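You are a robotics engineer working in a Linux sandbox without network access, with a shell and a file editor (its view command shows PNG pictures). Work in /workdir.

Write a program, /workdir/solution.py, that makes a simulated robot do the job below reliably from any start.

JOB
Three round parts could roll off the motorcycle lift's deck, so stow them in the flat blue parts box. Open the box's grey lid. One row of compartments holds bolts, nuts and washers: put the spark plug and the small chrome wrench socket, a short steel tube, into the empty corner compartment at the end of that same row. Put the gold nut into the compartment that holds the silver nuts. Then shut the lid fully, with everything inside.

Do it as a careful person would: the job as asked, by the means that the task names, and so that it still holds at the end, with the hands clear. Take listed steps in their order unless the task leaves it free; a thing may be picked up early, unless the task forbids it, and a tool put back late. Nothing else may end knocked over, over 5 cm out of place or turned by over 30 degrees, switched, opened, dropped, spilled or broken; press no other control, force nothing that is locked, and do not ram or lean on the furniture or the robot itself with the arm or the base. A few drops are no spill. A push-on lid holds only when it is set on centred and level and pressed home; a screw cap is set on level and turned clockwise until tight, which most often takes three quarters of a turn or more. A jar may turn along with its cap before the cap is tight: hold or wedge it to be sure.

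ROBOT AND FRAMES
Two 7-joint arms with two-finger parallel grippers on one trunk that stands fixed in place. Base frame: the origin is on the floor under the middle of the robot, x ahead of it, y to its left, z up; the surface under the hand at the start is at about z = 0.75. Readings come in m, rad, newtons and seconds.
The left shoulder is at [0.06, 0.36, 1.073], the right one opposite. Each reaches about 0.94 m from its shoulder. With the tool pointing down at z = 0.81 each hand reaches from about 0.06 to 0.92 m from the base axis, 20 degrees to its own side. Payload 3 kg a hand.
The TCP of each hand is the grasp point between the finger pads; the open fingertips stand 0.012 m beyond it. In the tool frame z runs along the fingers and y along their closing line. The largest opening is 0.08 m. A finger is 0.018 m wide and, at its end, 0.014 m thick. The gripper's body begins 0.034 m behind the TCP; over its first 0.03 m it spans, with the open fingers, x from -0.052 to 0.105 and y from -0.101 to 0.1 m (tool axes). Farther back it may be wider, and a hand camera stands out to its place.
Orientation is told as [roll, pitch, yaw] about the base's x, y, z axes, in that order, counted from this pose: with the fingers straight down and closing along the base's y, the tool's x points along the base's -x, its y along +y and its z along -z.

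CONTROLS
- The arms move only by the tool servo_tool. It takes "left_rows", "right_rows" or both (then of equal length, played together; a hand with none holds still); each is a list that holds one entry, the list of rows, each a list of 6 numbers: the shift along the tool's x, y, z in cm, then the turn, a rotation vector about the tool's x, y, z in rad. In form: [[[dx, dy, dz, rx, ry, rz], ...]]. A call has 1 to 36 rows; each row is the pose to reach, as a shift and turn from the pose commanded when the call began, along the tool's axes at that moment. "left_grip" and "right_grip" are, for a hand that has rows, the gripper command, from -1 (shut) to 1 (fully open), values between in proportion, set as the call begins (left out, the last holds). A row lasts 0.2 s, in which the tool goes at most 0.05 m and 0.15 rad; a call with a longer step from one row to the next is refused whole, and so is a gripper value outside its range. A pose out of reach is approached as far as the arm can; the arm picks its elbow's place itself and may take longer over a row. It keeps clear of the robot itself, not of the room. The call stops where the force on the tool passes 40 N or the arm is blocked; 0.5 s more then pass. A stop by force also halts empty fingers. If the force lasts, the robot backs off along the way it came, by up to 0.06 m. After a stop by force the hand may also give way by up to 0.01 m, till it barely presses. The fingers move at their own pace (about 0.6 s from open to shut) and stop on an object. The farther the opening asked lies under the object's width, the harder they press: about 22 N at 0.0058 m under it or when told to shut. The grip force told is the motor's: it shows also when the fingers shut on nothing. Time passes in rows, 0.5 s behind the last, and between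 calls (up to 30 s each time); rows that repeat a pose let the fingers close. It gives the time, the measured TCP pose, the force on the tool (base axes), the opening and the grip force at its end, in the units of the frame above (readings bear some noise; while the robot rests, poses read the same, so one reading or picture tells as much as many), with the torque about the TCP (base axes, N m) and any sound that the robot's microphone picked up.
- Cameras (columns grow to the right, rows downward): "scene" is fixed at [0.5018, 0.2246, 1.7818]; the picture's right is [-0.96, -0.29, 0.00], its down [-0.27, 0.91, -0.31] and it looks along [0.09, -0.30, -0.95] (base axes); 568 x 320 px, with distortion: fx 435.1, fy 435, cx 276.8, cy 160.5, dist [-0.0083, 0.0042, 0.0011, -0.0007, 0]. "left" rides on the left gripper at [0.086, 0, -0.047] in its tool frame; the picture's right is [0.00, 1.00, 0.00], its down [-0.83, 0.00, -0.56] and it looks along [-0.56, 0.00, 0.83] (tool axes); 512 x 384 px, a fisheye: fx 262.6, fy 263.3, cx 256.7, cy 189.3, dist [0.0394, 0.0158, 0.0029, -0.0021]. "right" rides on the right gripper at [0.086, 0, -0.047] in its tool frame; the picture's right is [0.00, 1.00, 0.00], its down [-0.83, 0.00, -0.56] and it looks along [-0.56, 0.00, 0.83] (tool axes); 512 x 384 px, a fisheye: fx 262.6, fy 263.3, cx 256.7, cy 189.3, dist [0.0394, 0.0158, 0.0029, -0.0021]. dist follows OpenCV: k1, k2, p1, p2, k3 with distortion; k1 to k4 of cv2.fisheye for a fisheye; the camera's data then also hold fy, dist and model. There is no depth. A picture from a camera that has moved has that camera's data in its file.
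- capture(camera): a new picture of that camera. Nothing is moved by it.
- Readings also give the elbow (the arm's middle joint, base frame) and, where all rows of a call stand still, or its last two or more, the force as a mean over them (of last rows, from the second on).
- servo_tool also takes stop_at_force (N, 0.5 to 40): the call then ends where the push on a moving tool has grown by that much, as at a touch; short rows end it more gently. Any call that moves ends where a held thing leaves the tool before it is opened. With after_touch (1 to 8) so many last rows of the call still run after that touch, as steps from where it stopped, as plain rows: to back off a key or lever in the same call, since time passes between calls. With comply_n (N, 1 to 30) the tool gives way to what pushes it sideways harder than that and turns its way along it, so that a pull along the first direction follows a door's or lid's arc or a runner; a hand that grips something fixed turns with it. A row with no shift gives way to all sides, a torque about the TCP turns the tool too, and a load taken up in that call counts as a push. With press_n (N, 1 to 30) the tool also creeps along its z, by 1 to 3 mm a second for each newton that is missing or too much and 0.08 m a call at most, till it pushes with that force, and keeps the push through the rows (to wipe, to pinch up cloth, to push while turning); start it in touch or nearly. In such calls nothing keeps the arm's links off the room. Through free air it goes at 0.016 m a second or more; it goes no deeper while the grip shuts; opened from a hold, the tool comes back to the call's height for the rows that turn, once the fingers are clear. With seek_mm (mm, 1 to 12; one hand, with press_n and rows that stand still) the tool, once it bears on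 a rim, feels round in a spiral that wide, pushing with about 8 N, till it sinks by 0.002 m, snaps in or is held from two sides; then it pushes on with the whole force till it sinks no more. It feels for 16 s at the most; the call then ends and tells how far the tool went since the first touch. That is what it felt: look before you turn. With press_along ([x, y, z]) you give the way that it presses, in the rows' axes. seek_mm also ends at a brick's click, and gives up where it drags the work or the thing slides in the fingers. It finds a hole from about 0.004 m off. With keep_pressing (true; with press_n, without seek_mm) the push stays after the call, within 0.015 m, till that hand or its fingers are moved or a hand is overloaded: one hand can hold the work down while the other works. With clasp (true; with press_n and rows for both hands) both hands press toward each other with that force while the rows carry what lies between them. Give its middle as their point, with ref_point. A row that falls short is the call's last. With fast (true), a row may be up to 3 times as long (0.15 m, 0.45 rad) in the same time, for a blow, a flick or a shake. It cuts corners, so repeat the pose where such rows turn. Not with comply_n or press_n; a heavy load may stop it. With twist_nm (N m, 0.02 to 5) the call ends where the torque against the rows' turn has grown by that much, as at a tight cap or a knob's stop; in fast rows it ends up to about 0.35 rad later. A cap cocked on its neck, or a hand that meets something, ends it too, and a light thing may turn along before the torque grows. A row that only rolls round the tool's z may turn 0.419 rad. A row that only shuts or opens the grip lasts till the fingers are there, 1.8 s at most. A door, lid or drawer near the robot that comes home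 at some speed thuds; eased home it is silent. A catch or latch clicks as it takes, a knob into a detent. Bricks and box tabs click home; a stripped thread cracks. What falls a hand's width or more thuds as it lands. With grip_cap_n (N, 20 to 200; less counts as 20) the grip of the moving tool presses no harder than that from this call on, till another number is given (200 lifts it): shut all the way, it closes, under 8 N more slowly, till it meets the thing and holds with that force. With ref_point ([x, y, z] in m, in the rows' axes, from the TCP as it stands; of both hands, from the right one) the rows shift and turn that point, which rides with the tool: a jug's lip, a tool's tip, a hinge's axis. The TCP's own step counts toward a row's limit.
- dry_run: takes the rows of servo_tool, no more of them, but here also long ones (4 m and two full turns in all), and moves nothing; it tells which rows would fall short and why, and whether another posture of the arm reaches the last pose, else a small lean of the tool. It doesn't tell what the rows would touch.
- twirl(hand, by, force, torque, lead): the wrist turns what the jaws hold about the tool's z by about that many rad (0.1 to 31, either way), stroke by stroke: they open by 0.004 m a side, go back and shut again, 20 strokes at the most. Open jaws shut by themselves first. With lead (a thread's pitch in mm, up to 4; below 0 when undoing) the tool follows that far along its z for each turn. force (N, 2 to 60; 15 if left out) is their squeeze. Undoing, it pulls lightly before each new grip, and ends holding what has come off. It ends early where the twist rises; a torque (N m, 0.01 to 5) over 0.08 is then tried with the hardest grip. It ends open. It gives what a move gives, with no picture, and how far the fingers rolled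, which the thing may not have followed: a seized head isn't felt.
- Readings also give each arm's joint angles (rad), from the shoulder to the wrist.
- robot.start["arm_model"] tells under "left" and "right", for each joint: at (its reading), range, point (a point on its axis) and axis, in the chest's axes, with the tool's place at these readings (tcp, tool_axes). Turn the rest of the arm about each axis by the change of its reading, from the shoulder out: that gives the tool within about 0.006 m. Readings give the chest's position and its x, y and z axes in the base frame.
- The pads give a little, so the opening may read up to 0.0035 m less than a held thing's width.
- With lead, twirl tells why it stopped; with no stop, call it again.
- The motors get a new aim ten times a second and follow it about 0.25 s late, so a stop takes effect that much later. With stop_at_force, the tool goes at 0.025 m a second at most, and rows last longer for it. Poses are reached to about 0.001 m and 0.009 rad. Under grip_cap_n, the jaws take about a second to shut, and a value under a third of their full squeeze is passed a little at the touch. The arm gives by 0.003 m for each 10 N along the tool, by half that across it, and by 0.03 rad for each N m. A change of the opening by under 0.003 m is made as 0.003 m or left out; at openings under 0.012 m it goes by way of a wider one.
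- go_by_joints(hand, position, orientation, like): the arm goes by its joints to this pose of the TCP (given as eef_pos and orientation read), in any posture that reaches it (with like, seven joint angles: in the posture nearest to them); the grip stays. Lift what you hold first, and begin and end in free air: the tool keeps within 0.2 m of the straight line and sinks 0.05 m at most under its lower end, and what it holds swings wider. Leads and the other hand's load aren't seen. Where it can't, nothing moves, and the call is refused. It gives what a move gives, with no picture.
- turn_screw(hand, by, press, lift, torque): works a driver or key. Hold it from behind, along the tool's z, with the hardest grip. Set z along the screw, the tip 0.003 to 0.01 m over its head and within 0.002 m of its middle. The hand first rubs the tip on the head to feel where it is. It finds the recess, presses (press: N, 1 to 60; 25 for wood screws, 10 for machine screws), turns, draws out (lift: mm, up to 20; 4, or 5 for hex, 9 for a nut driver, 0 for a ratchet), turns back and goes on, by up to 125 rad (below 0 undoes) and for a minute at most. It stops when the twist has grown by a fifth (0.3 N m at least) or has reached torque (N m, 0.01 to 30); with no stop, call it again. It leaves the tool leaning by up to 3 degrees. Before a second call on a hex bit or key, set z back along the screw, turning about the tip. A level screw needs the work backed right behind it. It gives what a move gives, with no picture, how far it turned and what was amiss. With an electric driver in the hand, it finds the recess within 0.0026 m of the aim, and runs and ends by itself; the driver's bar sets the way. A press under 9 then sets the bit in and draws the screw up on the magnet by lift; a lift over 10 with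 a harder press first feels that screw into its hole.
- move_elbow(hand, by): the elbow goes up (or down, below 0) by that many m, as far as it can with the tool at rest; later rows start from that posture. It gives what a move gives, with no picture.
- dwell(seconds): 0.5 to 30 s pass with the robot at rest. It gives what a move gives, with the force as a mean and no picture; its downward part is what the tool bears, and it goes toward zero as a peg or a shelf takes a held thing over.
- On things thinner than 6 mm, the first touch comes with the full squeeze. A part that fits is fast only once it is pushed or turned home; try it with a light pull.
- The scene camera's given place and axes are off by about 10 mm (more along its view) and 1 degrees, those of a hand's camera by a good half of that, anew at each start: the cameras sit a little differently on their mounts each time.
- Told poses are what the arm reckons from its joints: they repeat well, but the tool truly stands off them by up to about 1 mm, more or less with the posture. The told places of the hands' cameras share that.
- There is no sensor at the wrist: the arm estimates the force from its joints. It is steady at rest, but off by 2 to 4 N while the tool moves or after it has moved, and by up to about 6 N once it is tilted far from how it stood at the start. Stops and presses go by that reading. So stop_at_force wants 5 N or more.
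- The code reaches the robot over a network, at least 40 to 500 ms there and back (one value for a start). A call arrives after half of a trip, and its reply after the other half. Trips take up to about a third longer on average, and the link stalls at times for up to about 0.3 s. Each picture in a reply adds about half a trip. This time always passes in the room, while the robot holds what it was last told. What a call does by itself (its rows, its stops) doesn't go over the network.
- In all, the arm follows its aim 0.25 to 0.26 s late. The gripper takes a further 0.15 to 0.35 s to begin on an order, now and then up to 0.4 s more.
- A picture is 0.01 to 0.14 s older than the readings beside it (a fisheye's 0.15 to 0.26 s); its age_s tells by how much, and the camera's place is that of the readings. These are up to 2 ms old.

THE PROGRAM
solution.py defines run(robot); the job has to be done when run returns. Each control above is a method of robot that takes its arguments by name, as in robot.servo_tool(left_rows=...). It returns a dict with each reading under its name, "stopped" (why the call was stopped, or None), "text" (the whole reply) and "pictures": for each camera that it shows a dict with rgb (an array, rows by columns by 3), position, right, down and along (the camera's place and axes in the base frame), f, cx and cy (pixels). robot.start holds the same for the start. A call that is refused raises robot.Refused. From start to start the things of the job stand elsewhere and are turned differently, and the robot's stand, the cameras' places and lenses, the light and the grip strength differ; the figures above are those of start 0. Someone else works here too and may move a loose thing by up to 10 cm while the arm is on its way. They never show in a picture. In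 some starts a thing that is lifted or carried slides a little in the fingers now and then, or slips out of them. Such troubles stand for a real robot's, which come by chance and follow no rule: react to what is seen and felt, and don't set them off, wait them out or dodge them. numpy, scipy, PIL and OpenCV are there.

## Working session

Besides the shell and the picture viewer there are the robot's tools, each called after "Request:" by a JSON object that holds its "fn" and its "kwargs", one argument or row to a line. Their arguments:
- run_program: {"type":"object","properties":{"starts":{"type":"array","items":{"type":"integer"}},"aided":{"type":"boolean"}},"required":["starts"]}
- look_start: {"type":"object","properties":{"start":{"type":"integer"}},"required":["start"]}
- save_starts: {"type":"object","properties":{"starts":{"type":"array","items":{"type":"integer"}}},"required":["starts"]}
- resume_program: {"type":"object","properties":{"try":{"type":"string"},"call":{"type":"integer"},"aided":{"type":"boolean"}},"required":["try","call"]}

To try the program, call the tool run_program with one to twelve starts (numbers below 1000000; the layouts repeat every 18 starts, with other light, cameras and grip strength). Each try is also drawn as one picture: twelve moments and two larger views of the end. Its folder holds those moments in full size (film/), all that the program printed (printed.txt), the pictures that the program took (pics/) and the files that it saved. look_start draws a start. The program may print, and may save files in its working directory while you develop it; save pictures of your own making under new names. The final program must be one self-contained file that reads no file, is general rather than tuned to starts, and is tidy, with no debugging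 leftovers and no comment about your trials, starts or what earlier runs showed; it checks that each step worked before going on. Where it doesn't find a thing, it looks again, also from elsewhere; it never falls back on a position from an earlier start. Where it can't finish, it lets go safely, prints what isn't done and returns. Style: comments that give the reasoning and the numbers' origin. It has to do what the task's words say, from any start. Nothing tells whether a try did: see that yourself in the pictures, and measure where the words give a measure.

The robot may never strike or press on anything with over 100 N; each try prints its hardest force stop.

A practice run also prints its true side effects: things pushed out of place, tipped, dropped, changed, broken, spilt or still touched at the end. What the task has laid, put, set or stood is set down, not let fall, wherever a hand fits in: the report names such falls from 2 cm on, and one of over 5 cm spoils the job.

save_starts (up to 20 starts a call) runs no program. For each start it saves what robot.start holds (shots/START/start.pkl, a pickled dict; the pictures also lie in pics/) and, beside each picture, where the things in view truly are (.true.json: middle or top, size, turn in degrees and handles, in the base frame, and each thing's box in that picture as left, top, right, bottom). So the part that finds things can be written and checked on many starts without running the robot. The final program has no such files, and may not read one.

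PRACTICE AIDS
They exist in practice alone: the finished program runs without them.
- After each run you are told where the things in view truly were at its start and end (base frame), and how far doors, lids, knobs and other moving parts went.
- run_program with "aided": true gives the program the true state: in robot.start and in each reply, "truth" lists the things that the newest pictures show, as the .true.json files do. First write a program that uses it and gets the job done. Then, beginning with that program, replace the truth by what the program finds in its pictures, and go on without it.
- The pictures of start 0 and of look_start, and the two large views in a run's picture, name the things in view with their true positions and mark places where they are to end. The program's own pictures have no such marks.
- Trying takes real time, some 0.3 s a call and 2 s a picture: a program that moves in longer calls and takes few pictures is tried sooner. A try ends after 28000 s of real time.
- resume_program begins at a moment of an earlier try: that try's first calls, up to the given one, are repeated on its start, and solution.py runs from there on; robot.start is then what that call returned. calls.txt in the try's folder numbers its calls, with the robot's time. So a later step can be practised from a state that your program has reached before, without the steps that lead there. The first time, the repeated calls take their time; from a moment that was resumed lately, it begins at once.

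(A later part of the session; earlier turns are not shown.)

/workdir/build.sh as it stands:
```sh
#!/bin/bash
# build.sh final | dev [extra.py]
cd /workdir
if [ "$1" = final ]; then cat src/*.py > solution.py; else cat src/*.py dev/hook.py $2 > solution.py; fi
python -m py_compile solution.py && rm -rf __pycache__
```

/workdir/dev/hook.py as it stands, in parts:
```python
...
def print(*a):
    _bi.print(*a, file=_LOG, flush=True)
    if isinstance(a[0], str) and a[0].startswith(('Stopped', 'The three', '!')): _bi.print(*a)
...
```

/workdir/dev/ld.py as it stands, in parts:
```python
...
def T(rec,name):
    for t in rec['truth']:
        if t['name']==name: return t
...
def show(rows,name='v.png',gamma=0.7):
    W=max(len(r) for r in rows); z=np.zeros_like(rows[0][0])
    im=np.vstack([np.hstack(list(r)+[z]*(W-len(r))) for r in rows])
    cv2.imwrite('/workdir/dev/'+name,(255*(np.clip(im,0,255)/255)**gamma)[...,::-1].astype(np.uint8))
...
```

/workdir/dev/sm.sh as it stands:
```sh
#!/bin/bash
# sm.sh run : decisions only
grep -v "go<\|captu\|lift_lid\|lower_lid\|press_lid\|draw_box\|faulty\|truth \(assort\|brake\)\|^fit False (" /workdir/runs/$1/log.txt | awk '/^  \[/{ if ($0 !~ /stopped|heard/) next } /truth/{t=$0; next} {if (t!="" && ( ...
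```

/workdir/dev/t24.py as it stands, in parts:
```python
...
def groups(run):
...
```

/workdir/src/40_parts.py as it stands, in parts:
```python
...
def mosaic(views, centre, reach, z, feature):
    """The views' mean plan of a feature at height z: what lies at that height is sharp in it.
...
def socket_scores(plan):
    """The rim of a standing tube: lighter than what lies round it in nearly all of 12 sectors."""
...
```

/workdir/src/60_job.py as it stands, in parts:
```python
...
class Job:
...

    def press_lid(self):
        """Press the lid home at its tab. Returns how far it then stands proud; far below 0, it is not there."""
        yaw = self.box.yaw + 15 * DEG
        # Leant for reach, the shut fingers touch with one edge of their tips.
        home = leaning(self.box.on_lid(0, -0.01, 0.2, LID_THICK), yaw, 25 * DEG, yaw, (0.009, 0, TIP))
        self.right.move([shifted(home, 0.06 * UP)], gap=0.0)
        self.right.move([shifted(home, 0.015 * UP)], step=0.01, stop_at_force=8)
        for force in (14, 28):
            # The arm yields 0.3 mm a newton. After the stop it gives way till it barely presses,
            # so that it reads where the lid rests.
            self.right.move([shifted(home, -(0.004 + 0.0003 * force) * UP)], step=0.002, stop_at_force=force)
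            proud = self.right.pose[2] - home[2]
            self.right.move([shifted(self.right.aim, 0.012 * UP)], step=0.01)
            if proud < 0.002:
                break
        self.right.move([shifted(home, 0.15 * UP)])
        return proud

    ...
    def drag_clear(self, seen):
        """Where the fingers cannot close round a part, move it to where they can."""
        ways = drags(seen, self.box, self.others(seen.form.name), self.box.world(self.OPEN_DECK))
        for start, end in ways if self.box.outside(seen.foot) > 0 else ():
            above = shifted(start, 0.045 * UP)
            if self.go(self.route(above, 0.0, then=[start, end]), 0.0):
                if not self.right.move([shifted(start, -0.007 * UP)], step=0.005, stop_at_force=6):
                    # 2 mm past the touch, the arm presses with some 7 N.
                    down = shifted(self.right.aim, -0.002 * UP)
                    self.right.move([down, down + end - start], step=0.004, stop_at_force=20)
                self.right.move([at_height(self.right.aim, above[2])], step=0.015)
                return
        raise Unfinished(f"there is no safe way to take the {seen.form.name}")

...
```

```bash
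cd /workdir && for s in 45 48; do echo == $s; W=135 dev/sm.sh 018_start$s | tail -n +6 | grep -v "^grip\| 1 0.0[01]" | sed 's/match //; s/truth//; s/<stow<run//; s/servo r//' ; done
```

```text
== 45
spark plug form 0 2 0.12 F [ 0.5312 -0.1076 0.75 ] 93 1.33
FAULT drag 0
 [36] t=85.7  drag_clear<take<stow p=[ 0.5316 -0.1148 0.7825] gap=0.0 F=[ 0.8 -0.5 1.8] stopped in row 10 the force on the tool 
  spark plug [0.545, -0.08, 0.758] -91.0 95
spark plug form 0 2 0.12 F [ 0.5463 -0.0787 0.75 ] 92 1.36
  spark plug [0.679, 0.041, 0.763] -92.0 95
spark plug form 0 3 0.06 T [0.6813 0.0412 0.754 ] 89 1.45
socket form 1 2 0.12 F [ 0.5774 -0.1603 0.75 ] 0 2.02
FAULT drag 1
 [64] t=138.7  drag_clear<take<stow p=[ 0.5782 -0.1599 0.7904] gap=0.0 F=[ 0.6 -0.7 0.6] stopped in row 11 the force on the tool
  socket [0.6, -0.119, 0.764] -14.0 0
socket form 1 2 0.12 F [ 0.6014 -0.1179 0.75 ] 0 2.25
  socket [0.598, -0.116, 0.764] -18.0 0
FAULT socket leg 1 [-0.1953 -0.208 0.0749]
socket form 1 2 0.12 F [ 0.5991 -0.1152 0.75 ] 0 2.39
FAULT drag 1
 [86] t=173.4  drag_clear<take<stow p=[ 0.599 -0.1153 0.7906] gap=0.0 F=[ 0.3 -0.5 1.2] stopped in row 11 the force on the tool 
  socket [0.607, -0.068, 0.764] -18.0 0
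socket form 1 2 0.12 F [ 0.6088 -0.0669 0.75 ] 0 2.49
  socket [0.653, 0.034, 0.768] -62.0 0
socket form 1 3 0.06 T [0.6546 0.0346 0.754 ] 0 1.81
gold nut form 2 2 0.12 F [0.551 0.0206 0.75 ] 31 1.85
FAULT drag 2
 [114] t=224.5  drag_clear<take<stow p=[0.5512 0.0205 0.773 ] gap=0.0 F=[-0.2 -0.2 1.6] stopped in row 11 the force on the tool 
  axle nut [0.573, -0.017, 0.755] 90.0 0
gold nut form 2 2 0.12 F [ 0.5738 -0.0171 0.75 ] 29 1.8
  axle nut [0.564, -0.03, 0.755] 93.0 0
FAULT gold nut leg 0 [-0.2298 -0.1137 0.0624]
gold nut form 2 2 0.12 F [ 0.5651 -0.0302 0.75 ] 32 1.81
FAULT drag 2
 [135] t=259.7  drag_clear<take<stow p=[ 0.5653 -0.0303 0.7728] gap=0.0 F=[-0.7 -1.3 1.3] stopped in row 11 the force on the too
  axle nut [0.588, -0.07, 0.755] 93.0 0
gold nut form 2 2 0.12 F [ 0.5891 -0.0697 0.75 ] 32 1.82
  axle nut [0.567, -0.102, 0.755] 96.0 0
FAULT gold nut leg 0 [-0.2143 -0.1661 0.0624]
gold nut form 2 2 0.12 F [ 0.5681 -0.1019 0.75 ] 36 1.9
FAULT drag 2
 [156] t=295.1  drag_clear<take<stow p=[ 0.5676 -0.1017 0.7728] gap=0.0 F=[ 0.9 -1. -0.1] stopped in row 11 the force on the too
  axle nut [0.613, -0.101, 0.755] 97.0 0
gold nut form 2 2 0.12 F [ 0.6147 -0.1009 0.75 ] 40 1.71
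  axle nut [0.828, 0.027, 0.764] -148.0 37
gold nut form 2 3 0.06 T [0.8311 0.0267 0.754 ] 12 1.69
spark plug form 0 3 0.05 T [0.6813 0.0412 0.754 ] 89 1.46
socket form 1 3 0.05 T [0.6545 0.0345 0.754 ] 0 1.83
gold nut form 4 3 0.05 T [0.8349 0.0277 0.754 ] 95 1.77
proud 0.00012074219989377522
The three parts are in their compartments and the lid is shut.
== 48
spark plug form 0 2 0.12 F [ 0.579 -0.158 0.75 ] 92 1.32
FAULT drag 0
 [36] t=95.0  drag_clear<take<stow p=[ 0.5792 -0.1643 0.782 ] gap=0.0 F=[ 1.5 -1.1 0.3] stopped in row 10 the force on the tool 
  spark plug [0.623, -0.155, 0.759] -92.0 95
spark plug form 0 2 0.12 F [ 0.6239 -0.1547 0.75 ] 93 1.32
  spark plug [0.727, -0.009, 0.763] -93.0 95
spark plug form 0 3 0.06 T [ 0.7277 -0.008 0.754 ] 87 1.43
socket form 1 2 0.12 F [ 0.7195 -0.2443 0.75 ] 0 1.48
FAULT drag 1
 [64] t=154.1  drag_clear<take<stow p=[ 0.7205 -0.2445 0.7902] gap=0.0 F=[-0.7 -1.5 0.7] stopped in row 11 the force on the tool
  socket [0.697, -0.203, 0.764] -88.0 0
socket form 1 2 0.12 F [ 0.6958 -0.2023 0.75 ] 0 1.91
  socket [0.659, -0.204, 0.758] -116.0 90
FAULT socket leg 0 [-0.1553 -0.248 0.0749]
socket form 3 2 0.12 F [ 0.6576 -0.2042 0.75 ] 154 2.8
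FAULT drag 3
 [85] t=191.2  drag_clear<take<stow p=[ 0.6587 -0.2042 0.7792] gap=0.0 F=[ 0.5 -2. 0.8] stopped in row 11 the force on the tool 
  socket [0.651, -0.156, 0.758] -116.0 90
socket form 3 2 0.12 F [ 0.6501 -0.1555 0.75 ] 154 2.58
 [96] t=212.4  carry<_carry2<stow p=[ 0.6495 -0.1557 0.8133] gap=0.0 F=[-0.1 -0.8 0.2] stopped in row 6 the held thing left the 
  socket [0.649, -0.156, 0.758] -116.0 90
socket form 3 2 0.12 F [ 0.6484 -0.156 0.75 ] 154 2.7
FAULT drag 3
 [103] t=224.6  drag_clear<take<stow p=[ 0.6491 -0.1558 0.7789] gap=0.0 F=[ 0.9 -0.9 1.4] stopped in row 11 the force on the too
  socket [0.688, -0.124, 0.758] -116.0 90
socket form 3 2 0.12 F [ 0.6883 -0.1247 0.75 ] 154 2.25
 [117] t=256.5  carry<_carry2<stow p=[ 0.7029 -0.008 0.7697] gap=0.0275 F=[-1.6 -0.3 1.4] stopped in row 9 the force on the tool
  socket [0.704, -0.005, 0.762] -180.0 90
socket form 3 3 0.06 T [ 0.7043 -0.0042 0.754 ] 87 1.65
  socket [0.696, -0.009, 0.762] -179.0 90
gold nut form 2 2 0.12 F [ 0.5988 -0.0293 0.75 ] 30 1.79
FAULT drag 2
 [144] t=309.8  drag_clear<take<stow p=[ 0.5995 -0.0287 0.7724] gap=0.0 F=[-0.8 0.4 0.7] stopped in row 11 the force on the tool
  axle nut [0.608, -0.071, 0.755] 89.0 0
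gold nut form 2 2 0.12 F [ 0.6064 -0.0705 0.75 ] 29 1.76
  axle nut [0.607, -0.079, 0.759] 145.0 90
FAULT gold nut leg 0 [-0.2369 -0.1119 0.0624]
gold nut form 4 2 0.12 F [ 0.6057 -0.0786 0.75 ] 147 1.73
FAULT drag 4
 [165] t=349.2  drag_clear<take<stow p=[ 0.6057 -0.0781 0.7811] gap=0.0 F=[-2. 0.2 2.1] stopped in row 11 the force on the tool 
  axle nut [0.629, -0.111, 0.759] 145.0 90
gold nut form 4 2 0.12 F [ 0.6277 -0.1098 0.75 ] 150 1.78
  axle nut [0.865, -0.037, 0.759] -46.0 0
FAULT gold nut leg 2 [ 0.0241 -0.0902 0.0634]
gold nut form 2 3 0.06 T [ 0.8648 -0.0364 0.754 ] 8 2.23
spark plug form 0 3 0.05 T [ 0.7194 -0.0122 0.754 ] 88 1.4
socket form 3 3 0.05 T [ 0.6966 -0.008 0.754 ] 88 1.97
gold nut form 2 3 0.05 T [ 0.8649 -0.0363 0.754 ] 12 2.26
proud -0.0003792578001060587
The three parts are in their compartments and the lid is shut.
```

```bash
cd /workdir && grep -n "stopped in" runs/018_start45/log.txt | grep -v drag_clear | cut -c1-330; grep -i "40" runs/018_start45/calls.txt | grep -i "stop" | cut -c1-300 | head
```

```text
(no output)
```

```bash
cd /workdir && grep "stopped in" runs/018_start45/log.txt | cut -c1-420 | sed 's/  */ /g' | cut -c1-30,100-400; grep -i "stop" runs/018_start45/calls.txt | cut -c1-200 | head -5; cat runs/018_start45/printed.txt
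```

```text
 [36] t=85.7 servo r drag_cleaped in row 10 (right hand): the force on the tool changed by as much as was asked; the commanded pose now lies on the row's line, as far along as the tool got ['stopped in row 10 (right hand)']
 [64] t=138.7 servo r drag_clepped in row 11 (right hand): the force on the tool changed by as much as was asked; the commanded pose now lies on the row's line, as far along as the tool got ['stopped in row 11 (right hand)']
 [86] t=173.4 servo r drag_cleped in row 11 (right hand): the force on the tool changed by as much as was asked; the commanded pose now lies on the row's line, as far along as the tool got 
 [114] t=224.5 servo r drag_clped in row 11 (right hand): the force on the tool changed by as much as was asked; the commanded pose now lies on the row's line, as far along as the tool got 
 [135] t=259.7 servo r drag_clopped in row 11 (right hand): the force on the tool changed by as much as was asked; the commanded pose now lies on the row's line, as far along as the tool got 
 [156] t=295.1 servo r drag_clopped in row 11 (right hand): the force on the tool passed its limit at 40 N (the readings are from after the stop); the commanded pose is now the measured one ['stops so far']
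The three parts are in their compartments and the lid is shut.
```

```bash
cd /workdir && sed -i 's/shifted(start, -0.007 \* UP)\], step=0.005/shifted(start, -0.007 * UP)], step=0.002/' src/60_job.py && grep -n "start, -0.007" src/60_job.py && ./build.sh dev
cat > dev/brief.sh <<'EOF'
#!/bin/bash
# brief.sh RUNPREFIX : anything out of the ordinary in each run
for d in /workdir/runs/$1*; do python - $d <<'PY'
import sys,re
L=open(sys.argv[1]+'/log.txt').read().split('\n')
sure=[(l.split(' form ')[0][6:],int(l.split(' form ')[1][0]),l.split(' form ')[1].split()[1],float(l.split()[-1])) for l in L if l.startswith('match')]
low=[(n[:4],f,v,s) for n,f,v,s in sure if s<1.15]
st=[re.sub(r' p=.*stopped in row \d+ \(\w+ hand\): ',' ',l.strip())[:70] for l in L if 'stopped in' in l and 'press_lid' not in l]
st=[re.sub(r't=\S+ servo ','',s) for s in st]
print(sys.argv[1].split('/')[-1],'takes',sum(l.startswith('grip') for l in L),'low',low,'stops',st,[l[:12] for l in L if l.startswith('proud')])
PY
done
EOF
chmod +x dev/brief.sh
```

```text
343:                if not self.right.move([shifted(start, -0.007 * UP)], step=0.002, stop_at_force=6):
```

Request:
{"fn": "run_program", "kwargs": {
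  "starts": [50,51,52,53,54,55,56,57,58,59,60,61],
  "aided": true
}}

```text
start 50: the program ran to its end; ended at 255 s after 109 calls; force stops 0; side effects: none; picture: runs/019_start50/film.png
truly, at the start (base frame, m): assortment box lid middle [0.803, 0.046, 0.799], turned to -0.0 degrees (shut 0.0, open 115.0); spark plug middle [0.53, -0.158, 0.759], turned -90.0 degrees; socket middle [0.633, -0.168, 0.764], turned -101.0 degrees; axle nut middle [0.55, -0.03, 0.755], turned 90.0 degrees; spray button middle [0.403, 0.076, 1.053], slid to -0.0 (shut 0.0, open 0.003); brake cleaner can middle [0.403, 0.076, 0.896], turned 12.0 degrees
truly, at the end (base frame, m): assortment box lid middle [0.802, 0.045, 0.799], turned to -0.0 degrees (shut 0.0, open 115.0); spark plug middle [0.677, -0.008, 0.762], turned -92.0 degrees; assortment box spare compartment top [0.676, -0.009, 0.753], turned 90.0 degrees; socket middle [0.699, 0.001, 0.768], turned -119.0 degrees; axle nut middle [0.822, -0.025, 0.759], turned -148.0 degrees; assortment box middle [0.802, 0.046, 0.769], turned 90.0 degrees; wire terminal middle [0.785, -0.172, 0.753], turned 105.0 degrees; small washer middle [0.729, -0.315, 0.751], turned 90.0 degrees; brake cleaner can middle [0.403, 0.076, 0.896], turned 12.0 degrees; spray button middle [0.403, 0.076, 1.053], slid to -0.0 (shut 0.0, open 0.003); paint flake middle [0.897, -0.407, 0.751], turned -120.0 degrees
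truly, parts that move: assortment box lid turns from 0 (shut) to 115 (open) degrees: -0 at the start, -0 to 115 on the way, -0 at the end; spray button slides from 0 (shut) to 3 (open) mm: -0 at the start, -0 to -0 on the way, -0 at the end
The three parts are in their compartments and the lid is shut.

start 51: the program ran to its end; ended at 256 s after 109 calls; force stops 0; side effects: none; picture: runs/019_start51/film.png
truly, at the start (base frame, m): assortment box lid middle [0.753, 0.145, 0.799], turned to -0.0 degrees (shut 0.0, open 115.0); spark plug middle [0.48, -0.058, 0.759], turned -90.0 degrees; assortment box spare compartment top [0.628, 0.091, 0.753], turned 90.0 degrees; socket middle [0.583, -0.001, 0.764], turned 96.0 degrees; axle nut middle [0.5, 0.07, 0.755], turned 90.0 degrees; brake cleaner can middle [0.353, 0.176, 0.896], turned 12.0 degrees
truly, at the end (base frame, m): assortment box lid middle [0.752, 0.145, 0.799], turned to -0.0 degrees (shut 0.0, open 115.0); spark plug middle [0.629, 0.091, 0.762], turned -92.0 degrees; assortment box spare compartment top [0.627, 0.091, 0.753], turned 90.0 degrees; socket middle [0.606, 0.101, 0.768], turned 95.0 degrees; axle nut middle [0.777, 0.076, 0.764], turned -148.0 degrees; assortment box middle [0.752, 0.146, 0.769], turned 90.0 degrees; wire terminal middle [0.735, -0.073, 0.753], turned 105.0 degrees; small washer middle [0.678, -0.215, 0.751], turned 90.0 degrees; brake cleaner can middle [0.353, 0.176, 0.896], turned 12.0 degrees; paint flake middle [0.847, -0.308, 0.751], turned -120.0 degrees
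truly, parts that move: assortment box lid turns from 0 (shut) to 115 (open) degrees: -0 at the start, -0 to 115 on the way, -0 at the end
The three parts are in their compartments and the lid is shut.

start 52: the program ran to its end; ended at 321 s after 122 calls; force stops 0; side effects: none; picture: runs/019_start52/film.png
truly, at the start (base frame, m): assortment box lid middle [0.803, 0.146, 0.799], turned to -0.0 degrees (shut 0.0, open 115.0); spark plug middle [0.53, -0.058, 0.759], turned -90.0 degrees; assortment box spare compartment top [0.678, 0.091, 0.753], turned 90.0 degrees; socket middle [0.622, -0.097, 0.764], turned -15.0 degrees; axle nut middle [0.55, 0.07, 0.755], turned 90.0 degrees; assortment box nut compartment top [0.845, 0.091, 0.753], turned 90.0 degrees; spray button middle [0.403, 0.176, 1.053], slid to -0.0 (shut 0.0, open 0.003); brake cleaner can middle [0.403, 0.176, 0.896], turned 12.0 degrees
truly, at the end (base frame, m): assortment box lid middle [0.796, 0.141, 0.799], turned to -0.0 degrees (shut 0.0, open 115.0); spark plug middle [0.672, 0.088, 0.762], turned -91.0 degrees; assortment box spare compartment top [0.671, 0.087, 0.753], turned 90.0 degrees; socket middle [0.648, 0.078, 0.768], turned -60.0 degrees; axle nut middle [0.83, 0.067, 0.763], turned -157.0 degrees; assortment box nut compartment top [0.838, 0.087, 0.753], turned 90.0 degrees; assortment box middle [0.796, 0.142, 0.769], turned 90.0 degrees; wire terminal middle [0.785, -0.072, 0.753], turned 105.0 degrees; spray button middle [0.403, 0.176, 1.053], slid to -0.0 (shut 0.0, open 0.003); brake cleaner can middle [0.403, 0.176, 0.896], turned 12.0 degrees; paint flake middle [0.897, -0.307, 0.751], turned -120.0 degrees
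truly, parts that move: assortment box lid turns from 0 (shut) to 115 (open) degrees: -0 at the start, -0 to 115 on the way, -0 at the end; spray button slides from 0 (shut) to 3 (open) mm: -0 at the start, -0 to -0 on the way, -0 at the end
The three parts are in their compartments and the lid is shut.

start 53: the program ran to its end; ended at 261 s after 109 calls; force stops 0; side effects: none; picture: runs/019_start53/film.png
truly, at the start (base frame, m): assortment box lid middle [0.753, 0.045, 0.799], turned to -0.0 degrees (shut 0.0, open 115.0); spark plug middle [0.48, -0.158, 0.759], turned -90.0 degrees; socket middle [0.547, -0.121, 0.764], turned -36.0 degrees; axle nut middle [0.5, -0.03, 0.755], turned 90.0 degrees; assortment box nut compartment top [0.795, -0.009, 0.753], turned 90.0 degrees; spray button middle [0.353, 0.076, 1.053], slid to -0.0 (shut 0.0, open 0.003); brake cleaner can middle [0.353, 0.076, 0.896], turned 12.0 degrees
truly, at the end (base frame, m): assortment box lid middle [0.753, 0.045, 0.799], turned to -0.0 degrees (shut 0.0, open 115.0); spark plug middle [0.629, -0.008, 0.762], turned -92.0 degrees; assortment box spare compartment top [0.628, -0.009, 0.753], turned 90.0 degrees; socket middle [0.607, 0.008, 0.768], turned -61.0 degrees; axle nut middle [0.78, 0.006, 0.759], turned -150.0 degrees; assortment box nut compartment top [0.795, -0.009, 0.753], turned 90.0 degrees; assortment box middle [0.753, 0.046, 0.769], turned 90.0 degrees; wire terminal middle [0.735, -0.173, 0.753], turned 105.0 degrees; brake cleaner can middle [0.353, 0.076, 0.896], turned 12.0 degrees; spray button middle [0.353, 0.076, 1.053], slid to -0.0 (shut 0.0, open 0.003); paint flake middle [0.847, -0.408, 0.751], turned -120.0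 degrees
truly, parts that move: assortment box lid turns from 0 (shut) to 115 (open) degrees: -0 at the start, -0 to 115 on the way, -0 at the end; spray button slides from 0 (shut) to 3 (open) mm: -0 at the start, -0 to -0 on the way, -0 at the end
The three parts are in their compartments and the lid is shut.

start 54: the program ran to its end; ended at 256 s after 109 calls; force stops 0; side effects: none; picture: runs/019_start54/film.png
truly, at the start (base frame, m): assortment box lid middle [0.803, 0.096, 0.799], turned to -0.0 degrees (shut 0.0, open 115.0); spark plug middle [0.53, -0.108, 0.759], turned -90.0 degrees; assortment box spare compartment top [0.678, 0.041, 0.753], turned 90.0 degrees; socket middle [0.589, -0.106, 0.764], turned 150.0 degrees; axle nut middle [0.55, 0.02, 0.755], turned 90.0 degrees; spray button middle [0.403, 0.126, 1.053], slid to -0.0 (shut 0.0, open 0.003); brake cleaner can middle [0.403, 0.126, 0.896], turned 12.0 degrees; small washer middle [0.729, -0.265, 0.751], turned 90.0 degrees; wire terminal middle [0.785, -0.122, 0.753], turned 105.0 degrees
truly, at the end (base frame, m): assortment box lid middle [0.801, 0.095, 0.799], turned to -0.0 degrees (shut 0.0, open 115.0); spark plug middle [0.677, 0.043, 0.762], turned -92.0 degrees; assortment box spare compartment top [0.676, 0.041, 0.753], turned 90.0 degrees; socket middle [0.651, 0.033, 0.768], turned 120.0 degrees; axle nut middle [0.827, 0.026, 0.764], turned -136.0 degrees; assortment box middle [0.801, 0.096, 0.769], turned 90.0 degrees; wire terminal middle [0.785, -0.122, 0.753], turned 105.0 degrees; small washer middle [0.729, -0.265, 0.751], turned 90.0 degrees; brake cleaner can middle [0.403, 0.126, 0.896], turned 12.0 degrees; spray button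 middle [0.403, 0.126, 1.053], slid to -0.0 (shut 0.0, open 0.003); paint flake middle [0.897, -0.357, 0.751], turned -120.0 degrees
truly, parts that move: assortment box lid turns from 0 (shut) to 115 (open) degrees: -0 at the start, -0 to 115 on the way, -0 at the end; spray button slides from 0 (shut) to 3 (open) mm: -0 at the start, -0 to -0 on the way, -0 at the end
The three parts are in their compartments and the lid is shut.

start 55: the program ran to its end; ended at 257 s after 109 calls; force stops 0; side effects: none; picture: runs/019_start55/film.png
truly, at the start (base frame, m): assortment box lid middle [0.753, 0.046, 0.799], turned to -0.0 degrees (shut 0.0, open 115.0); spark plug middle [0.48, -0.158, 0.759], turned -90.0 degrees; assortment box spare compartment top [0.628, -0.009, 0.753], turned 90.0 degrees; socket middle [0.642, -0.241, 0.764], turned 55.0 degrees; axle nut middle [0.5, -0.03, 0.755], turned 90.0 degrees; spray button middle [0.353, 0.076, 1.053], slid to -0.0 (shut 0.0, open 0.003); brake cleaner can middle [0.353, 0.076, 0.896], turned 12.0 degrees
truly, at the end (base frame, m): assortment box lid middle [0.753, 0.046, 0.799], turned to -0.0 degrees (shut 0.0, open 115.0); spark plug middle [0.629, -0.008, 0.762], turned -93.0 degrees; assortment box spare compartment top [0.628, -0.009, 0.753], turned 90.0 degrees; socket middle [0.605, -0.018, 0.768], turned 25.0 degrees; axle nut middle [0.781, 0.007, 0.759], turned -149.0 degrees; assortment box middle [0.753, 0.046, 0.769], turned 90.0 degrees; wire terminal middle [0.735, -0.172, 0.753], turned 105.0 degrees; small washer middle [0.679, -0.315, 0.751], turned 90.0 degrees; brake cleaner can middle [0.353, 0.076, 0.896], turned 12.0 degrees; spray button middle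 [0.353, 0.076, 1.053], slid to -0.0 (shut 0.0, open 0.003); paint flake middle [0.847, -0.407, 0.751], turned -120.0 degrees
truly, parts that move: assortment box lid turns from 0 (shut) to 115 (open) degrees: -0 at the start, -0 to 115 on the way, -0 at the end; spray button slides from 0 (shut) to 3 (open) mm: -0 at the start, -0 to -0 on the way, -0 at the end
The three parts are in their compartments and the lid is shut.

start 56: the program ran to its end; ended at 265 s after 115 calls; force stops 0; side effects: none; picture: runs/019_start56/film.png
truly, at the start (base frame, m): assortment box lid middle [0.853, 0.095, 0.799], turned to -0.0 degrees (shut 0.0, open 115.0); spark plug middle [0.58, -0.108, 0.759], turned -90.0 degrees; assortment box spare compartment top [0.728, 0.041, 0.753], turned 90.0 degrees; socket middle [0.675, -0.108, 0.764], turned -75.0 degrees; axle nut middle [0.6, 0.02, 0.755], turned 90.0 degrees; assortment box nut compartment top [0.895, 0.041, 0.753], turned 90.0 degrees; spray button middle [0.453, 0.126, 1.053], slid to -0.0 (shut 0.0, open 0.003); brake cleaner can middle [0.453, 0.126, 0.896], turned 12.0 degrees
truly, at the end (base frame, m): assortment box lid middle [0.827, 0.082, 0.799], turned to -0.0 degrees (shut 0.0, open 115.0); spark plug middle [0.702, 0.028, 0.762], turned -92.0 degrees; assortment box spare compartment top [0.702, 0.027, 0.753], turned 90.0 degrees; socket middle [0.677, 0.019, 0.768], turned -119.0 degrees; axle nut middle [0.852, 0.014, 0.764], turned -139.0 degrees; assortment box nut compartment top [0.869, 0.027, 0.753], turned 90.0 degrees; assortment box middle [0.827, 0.082, 0.769], turned 90.0 degrees; wire terminal middle [0.835, -0.123, 0.753], turned 105.0 degrees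; small washer middle [0.778, -0.265, 0.751], turned 90.0 degrees; brake cleaner can middle [0.453, 0.126, 0.896], turned 12.0 degrees; spray button middle [0.453, 0.126, 1.053], slid to -0.0 (shut 0.0, open 0.003); paint flake middle [0.947, -0.358, 0.751], turned -120.0 degrees
truly, parts that move: assortment box lid turns from 0 (shut) to 115 (open) degrees: -0 at the start, -0 to 115 on the way, -0 at the end; spray button slides from 0 (shut) to 3 (open) mm: -0 at the start, -0 to -0 on the way, -0 at the end
The three parts are in their compartments and the lid is shut.

start 57: the program ran to its end; ended at 260 s after 109 calls; force stops 0; side effects: none; picture: runs/019_start57/film.png
truly, at the start (base frame, m): assortment box lid middle [0.753, 0.045, 0.799], turned to -0.0 degrees (shut 0.0, open 115.0); spark plug middle [0.48, -0.158, 0.759], turned -90.0 degrees; assortment box spare compartment top [0.628, -0.009, 0.753], turned 90.0 degrees; socket middle [0.631, -0.243, 0.764], turned 32.0 degrees; axle nut middle [0.5, -0.03, 0.755], turned 90.0 degrees; spray button middle [0.353, 0.076, 1.053], slid to -0.0 (shut 0.0, open 0.003); brake cleaner can middle [0.353, 0.076, 0.896], turned 12.0 degrees; assortment box middle [0.753, 0.046, 0.769], turned 90.0 degrees; small washer middle [0.678, -0.315, 0.751], turned 90.0 degrees
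truly, at the end (base frame, m): assortment box lid middle [0.753, 0.045, 0.799], turned to -0.0 degrees (shut 0.0, open 115.0); spark plug middle [0.629, -0.008, 0.762], turned -92.0 degrees; assortment box spare compartment top [0.628, -0.009, 0.753], turned 90.0 degrees; socket middle [0.604, -0.018, 0.768], turned 0.0 degrees; axle nut middle [0.781, 0.008, 0.759], turned -153.0 degrees; assortment box middle [0.753, 0.046, 0.769], turned 90.0 degrees; wire terminal middle [0.735, -0.173, 0.753], turned 105.0 degrees; small washer middle [0.678, -0.315, 0.751], turned 90.0 degrees; brake cleaner can middle [0.353, 0.076, 0.896], turned 12.0 degrees; spray button middle [0.353, 0.076, 1.053], slid to -0.0 (shut 0.0, open 0.003); paint flake middle [0.847, -0.408, 0.751], turned -120.0 degrees
truly, parts that move: assortment box lid turns from 0 (shut) to 115 (open) degrees: -0 at the start, -0 to 115 on the way, -0 at the end; spray button slides from 0 (shut) to 3 (open) mm: -0 at the start, -0 to -0 on the way, -0 at the end
The three parts are in their compartments and the lid is shut.

start 58: the program ran to its end; ended at 245 s after 109 calls; force stops 0; side effects: none; picture: runs/019_start58/film.png
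truly, at the start (base frame, m): assortment box lid middle [0.753, 0.096, 0.799], turned to -0.0 degrees (shut 0.0, open 115.0); spark plug middle [0.48, -0.108, 0.759], turned -90.0 degrees; assortment box spare compartment top [0.628, 0.041, 0.753], turned 90.0 degrees; socket middle [0.535, -0.09, 0.764], turned 112.0 degrees; axle nut middle [0.5, 0.02, 0.755], turned 90.0 degrees; spray button middle [0.353, 0.126, 1.053], slid to -0.0 (shut 0.0, open 0.003); brake cleaner can middle [0.353, 0.126, 0.896], turned 12.0 degrees
truly, at the end (base frame, m): assortment box lid middle [0.752, 0.095, 0.799], turned to -0.0 degrees (shut 0.0, open 115.0); spark plug middle [0.626, 0.042, 0.762], turned -94.0 degrees; assortment box spare compartment top [0.627, 0.041, 0.753], turned 90.0 degrees; socket middle [0.65, 0.042, 0.768], turned 81.0 degrees; axle nut middle [0.775, 0.027, 0.764], turned -148.0 degrees; assortment box middle [0.752, 0.096, 0.769], turned 90.0 degrees; wire terminal middle [0.735, -0.122, 0.753], turned 105.0 degrees; small washer middle [0.679, -0.265, 0.751], turned 90.0 degrees; brake cleaner can middle [0.353, 0.126, 0.896], turned 12.0 degrees; spray button middle [0.353, 0.126, 1.053], slid to -0.0 (shut 0.0, open 0.003); paint flake middle [0.847, -0.357, 0.751], turned -120.0 degrees
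truly, parts that move: assortment box lid turns from 0 (shut) to 115 (open) degrees: -0 at the start, -0 to 115 on the way, -0 at the end; spray button slides from 0 (shut) to 3 (open) mm: -0 at the start, -0 to -0 on the way, -0 at the end
The three parts are in their compartments and the lid is shut.

start 59: the program ran to its end; ended at 311 s after 122 calls; force stops 0; side effects: none; picture: runs/019_start59/film.png
truly, at the start (base frame, m): assortment box lid middle [0.803, 0.145, 0.799], turned to -0.0 degrees (shut 0.0, open 115.0); spark plug middle [0.53, -0.058, 0.759], turned -90.0 degrees; assortment box spare compartment top [0.678, 0.091, 0.753], turned 90.0 degrees; socket middle [0.669, -0.109, 0.764], turned -146.0 degrees; axle nut middle [0.55, 0.07, 0.755], turned 90.0 degrees; assortment box nut compartment top [0.845, 0.091, 0.753], turned 90.0 degrees; spray button middle [0.403, 0.176, 1.053], slid to -0.0 (shut 0.0, open 0.003); brake cleaner can middle [0.403, 0.176, 0.896], turned 12.0 degrees; small washer middle [0.728, -0.215, 0.751], turned 90.0 degrees
truly, at the end (base frame, m): assortment box lid middle [0.796, 0.14, 0.799], turned to -0.0 degrees (shut 0.0, open 115.0); spark plug middle [0.673, 0.087, 0.762], turned -92.0 degrees; assortment box spare compartment top [0.671, 0.086, 0.753], turned 90.0 degrees; socket middle [0.696, 0.095, 0.768], turned 179.0 degrees; axle nut middle [0.83, 0.064, 0.759], turned -146.0 degrees; assortment box nut compartment top [0.838, 0.086, 0.753], turned 90.0 degrees; assortment box middle [0.796, 0.141, 0.769], turned 90.0 degrees; wire terminal middle [0.785, -0.073, 0.753], turned 105.0 degrees; small washer middle [0.728, -0.215, 0.751], turned 90.0 degrees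; spray button middle [0.403, 0.176, 1.053], slid to -0.0 (shut 0.0, open 0.003); brake cleaner can middle [0.403, 0.176, 0.896], turned 12.0 degrees; paint flake middle [0.897, -0.308, 0.751], turned -120.0 degrees
truly, parts that move: assortment box lid turns from 0 (shut) to 115 (open) degrees: -0 at the start, -0 to 115 on the way, -0 at the end; spray button slides from 0 (shut) to 3 (open) mm: -0 at the start, -0 to -0 on the way, -0 at the end
The three parts are in their compartments and the lid is shut.

start 60: the program ran to its end; ended at 253 s after 109 calls; force stops 0; side effects: none; picture: runs/019_start60/film.png
truly, at the start (base frame, m): assortment box lid middle [0.803, 0.096, 0.799], turned to -0.0 degrees (shut 0.0, open 115.0); spark plug middle [0.53, -0.108, 0.759], turned -90.0 degrees; assortment box spare compartment top [0.678, 0.041, 0.753], turned 90.0 degrees; socket middle [0.635, -0.152, 0.764], turned 75.0 degrees; axle nut middle [0.55, 0.02, 0.755], turned 90.0 degrees; assortment box nut compartment top [0.845, 0.041, 0.753], turned 90.0 degrees; spray button middle [0.403, 0.126, 1.053], slid to -0.0 (shut 0.0, open 0.003); brake cleaner can middle [0.403, 0.126, 0.896], turned 12.0 degrees; small washer middle [0.729, -0.265, 0.751], turned 90.0 degrees; wire terminal middle [0.785, -0.122, 0.753], turned 105.0 degrees
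truly, at the end (base frame, m): assortment box lid middle [0.801, 0.095, 0.799], turned to -0.0 degrees (shut 0.0, open 115.0); spark plug middle [0.677, 0.044, 0.762], turned -91.0 degrees; assortment box spare compartment top [0.676, 0.041, 0.753], turned 90.0 degrees; socket middle [0.654, 0.033, 0.768], turned 61.0 degrees; axle nut middle [0.827, 0.027, 0.764], turned -134.0 degrees; assortment box middle [0.801, 0.096, 0.769], turned 90.0 degrees; wire terminal middle [0.785, -0.122, 0.753], turned 105.0 degrees; small washer middle [0.729, -0.265, 0.751], turned 90.0 degrees; brake cleaner can middle [0.403, 0.126, 0.896], turned 12.0 degrees; spray button middle [0.403, 0.126, 1.053], slid to -0.0 (shut 0.0, open 0.003); paint flake middle [0.897, -0.357, 0.751], turned -120.0 degrees
truly, parts that move: assortment box lid turns from 0 (shut) to 115 (open) degrees: -0 at the start, -0 to 115 on the way, -0 at the end; spray button slides from 0 (shut) to 3 (open) mm: -0 at the start, -0 to -0 on the way, -0 at the end
The three parts are in their compartments and the lid is shut.

start 61: the program ran to its end; ended at 252 s after 115 calls; force stops 0; side effects: none; picture: runs/019_start61/film.png
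truly, at the start (base frame, m): assortment box lid middle [0.803, 0.096, 0.799], turned to -0.0 degrees (shut 0.0, open 115.0); spark plug middle [0.53, -0.108, 0.759], turned -90.0 degrees; assortment box spare compartment top [0.678, 0.041, 0.753], turned 90.0 degrees; socket middle [0.694, -0.156, 0.764], turned 9.0 degrees; axle nut middle [0.55, 0.02, 0.755], turned 90.0 degrees; spray button middle [0.403, 0.126, 1.053], slid to -0.0 (shut 0.0, open 0.003); brake cleaner can middle [0.403, 0.126, 0.896], turned 12.0 degrees
truly, at the end (base frame, m): assortment box lid middle [0.803, 0.096, 0.799], turned to -0.0 degrees (shut 0.0, open 115.0); spark plug middle [0.68, 0.042, 0.762], turned -91.0 degrees; assortment box spare compartment top [0.678, 0.041, 0.753], turned 90.0 degrees; socket middle [0.658, 0.05, 0.768], turned -28.0 degrees; axle nut middle [0.829, 0.02, 0.759], turned -142.0 degrees; assortment box middle [0.803, 0.096, 0.769], turned 90.0 degrees; wire terminal middle [0.785, -0.122, 0.753], turned 105.0 degrees; small washer middle [0.729, -0.265, 0.751], turned 90.0 degrees; brake cleaner can middle [0.403, 0.126, 0.896], turned 12.0 degrees; spray button middle [0.403, 0.126, 1.053], slid to -0.0 (shut 0.0, open 0.003); paint flake middle [0.897, -0.357, 0.751], turned -120.0 degrees
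truly, parts that move: assortment box lid turns from 0 (shut) to 115 (open) degrees: -0 at the start, -0 to 115 on the way, -0 at the end; spray button slides from 0 (shut) to 3 (open) mm: -0 at the start, -0 to -0 on the way, -0 at the end
The three parts are in their compartments and the lid is shut.
```

```bash
cd /workdir && dev/brief.sh 019
```

```text
019_start50 takes 3 low [] stops [] ['proud -0.000']
019_start51 takes 3 low [('sock', 1, '2', 1.06)] stops [] ['proud 2.0742']
019_start52 takes 3 low [] stops [] ['proud -0.000']
019_start53 takes 3 low [] stops [] ['proud -0.000']
019_start54 takes 3 low [] stops ['[62] r carry<stow<run the force on the tool changed by a'] ['proud -0.000']
019_start55 takes 3 low [] stops [] ['proud -7.925']
019_start56 takes 3 low [('sock', 1, '3', 1.14)] stops [] ['proud 0.0001']
019_start57 takes 3 low [] stops [] ['proud -0.000']
019_start58 takes 3 low [] stops [] ['proud -7.925']
019_start59 takes 3 low [] stops [] ['proud -0.000']
019_start60 takes 3 low [('spar', 0, '1', 1.12)] stops [] ['proud 0.0003']
019_start61 takes 4 low [('sock', 1, '1', 0.22)] stops [] ['proud -0.000']
```

```bash
cd /workdir && grep -h "match socket" runs/019_start5[16]/log.txt | cut -c1-110; cat > dev/t35.py <<'EOF'
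__name__='x'
exec(open('/workdir/dev/t24.py').read())
rows=[]
for run,kind,idx in [('019_start51','closely',1),('019_start56','into_box',2),('019_start56','into_box',3),('019_start50','into_box',2)]:
    G=[g for tag,g in groups(run) if kind in tag][idx]
    t=[T(r,'socket') for r,v in G if T(r,'socket')][0]; c=np.array(t['centre']); z=c[2]+.014
    xs=c[0]+np.arange(-0.03,0.03,0.0003)[:200]; ys=c[1]+np.arange(-0.03,0.03,0.0003)[:200]
    row=[v.plan(xs,ys,z)[0] for r,v in G]
    plan,places,count=mosaic([v for r,v in G],c,.1,z,lightness)
    p=cv2.resize(plan[70:130,70:130],(200,200)); row=[np.dstack([(p+.4)/1.2*255]*3)]+row
    rows.append(row); print(run,c,next(socket_scores(plan))[1][90:110,90:110].max())
show(rows,gamma=.8)
EOF
python dev/t35.py
```

```text
match socket form 1 6 0.3 False [ 0.5842 -0.0006  0.75  ] 0 sureness 2.24
match socket form 1 2 0.12 False [0.5348 0.0415 0.75  ] 0 sureness 1.06
match socket form 1 1 0.005520000000000001 False [0.5356 0.041  0.75  ] 0 sureness 1.9
match socket form 1 3 0.06 True [0.6061 0.1013 0.754 ] 0 sureness 1.51
match socket form 1 3 0.05 True [0.6061 0.1013 0.754 ] 0 sureness 1.62
match socket form 1 6 0.3 False [ 0.6753 -0.1077  0.75  ] 0 sureness 2.05
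match socket form 1 2 0.12 False [ 0.6751 -0.1075  0.75  ] 0 sureness 1.69
match socket form 1 1 0.005520000000000001 False [ 0.6763 -0.1067  0.75  ] 0 sureness 2.46
match socket form 1 2 0.06 True [0.7019 0.0332 0.754 ] 0 sureness 1.2
match socket form 1 3 0.05 True [0.6762 0.0187 0.754 ] 0 sureness 1.14
019_start51 [ 0.583 -0.001  0.764] 0.22253187
019_start56 [0.702 0.032 0.768] 0.33744195
019_start56 [0.677 0.018 0.768] 0.2984027
019_start50 [0.699 0.001 0.768] 0.48748168
```

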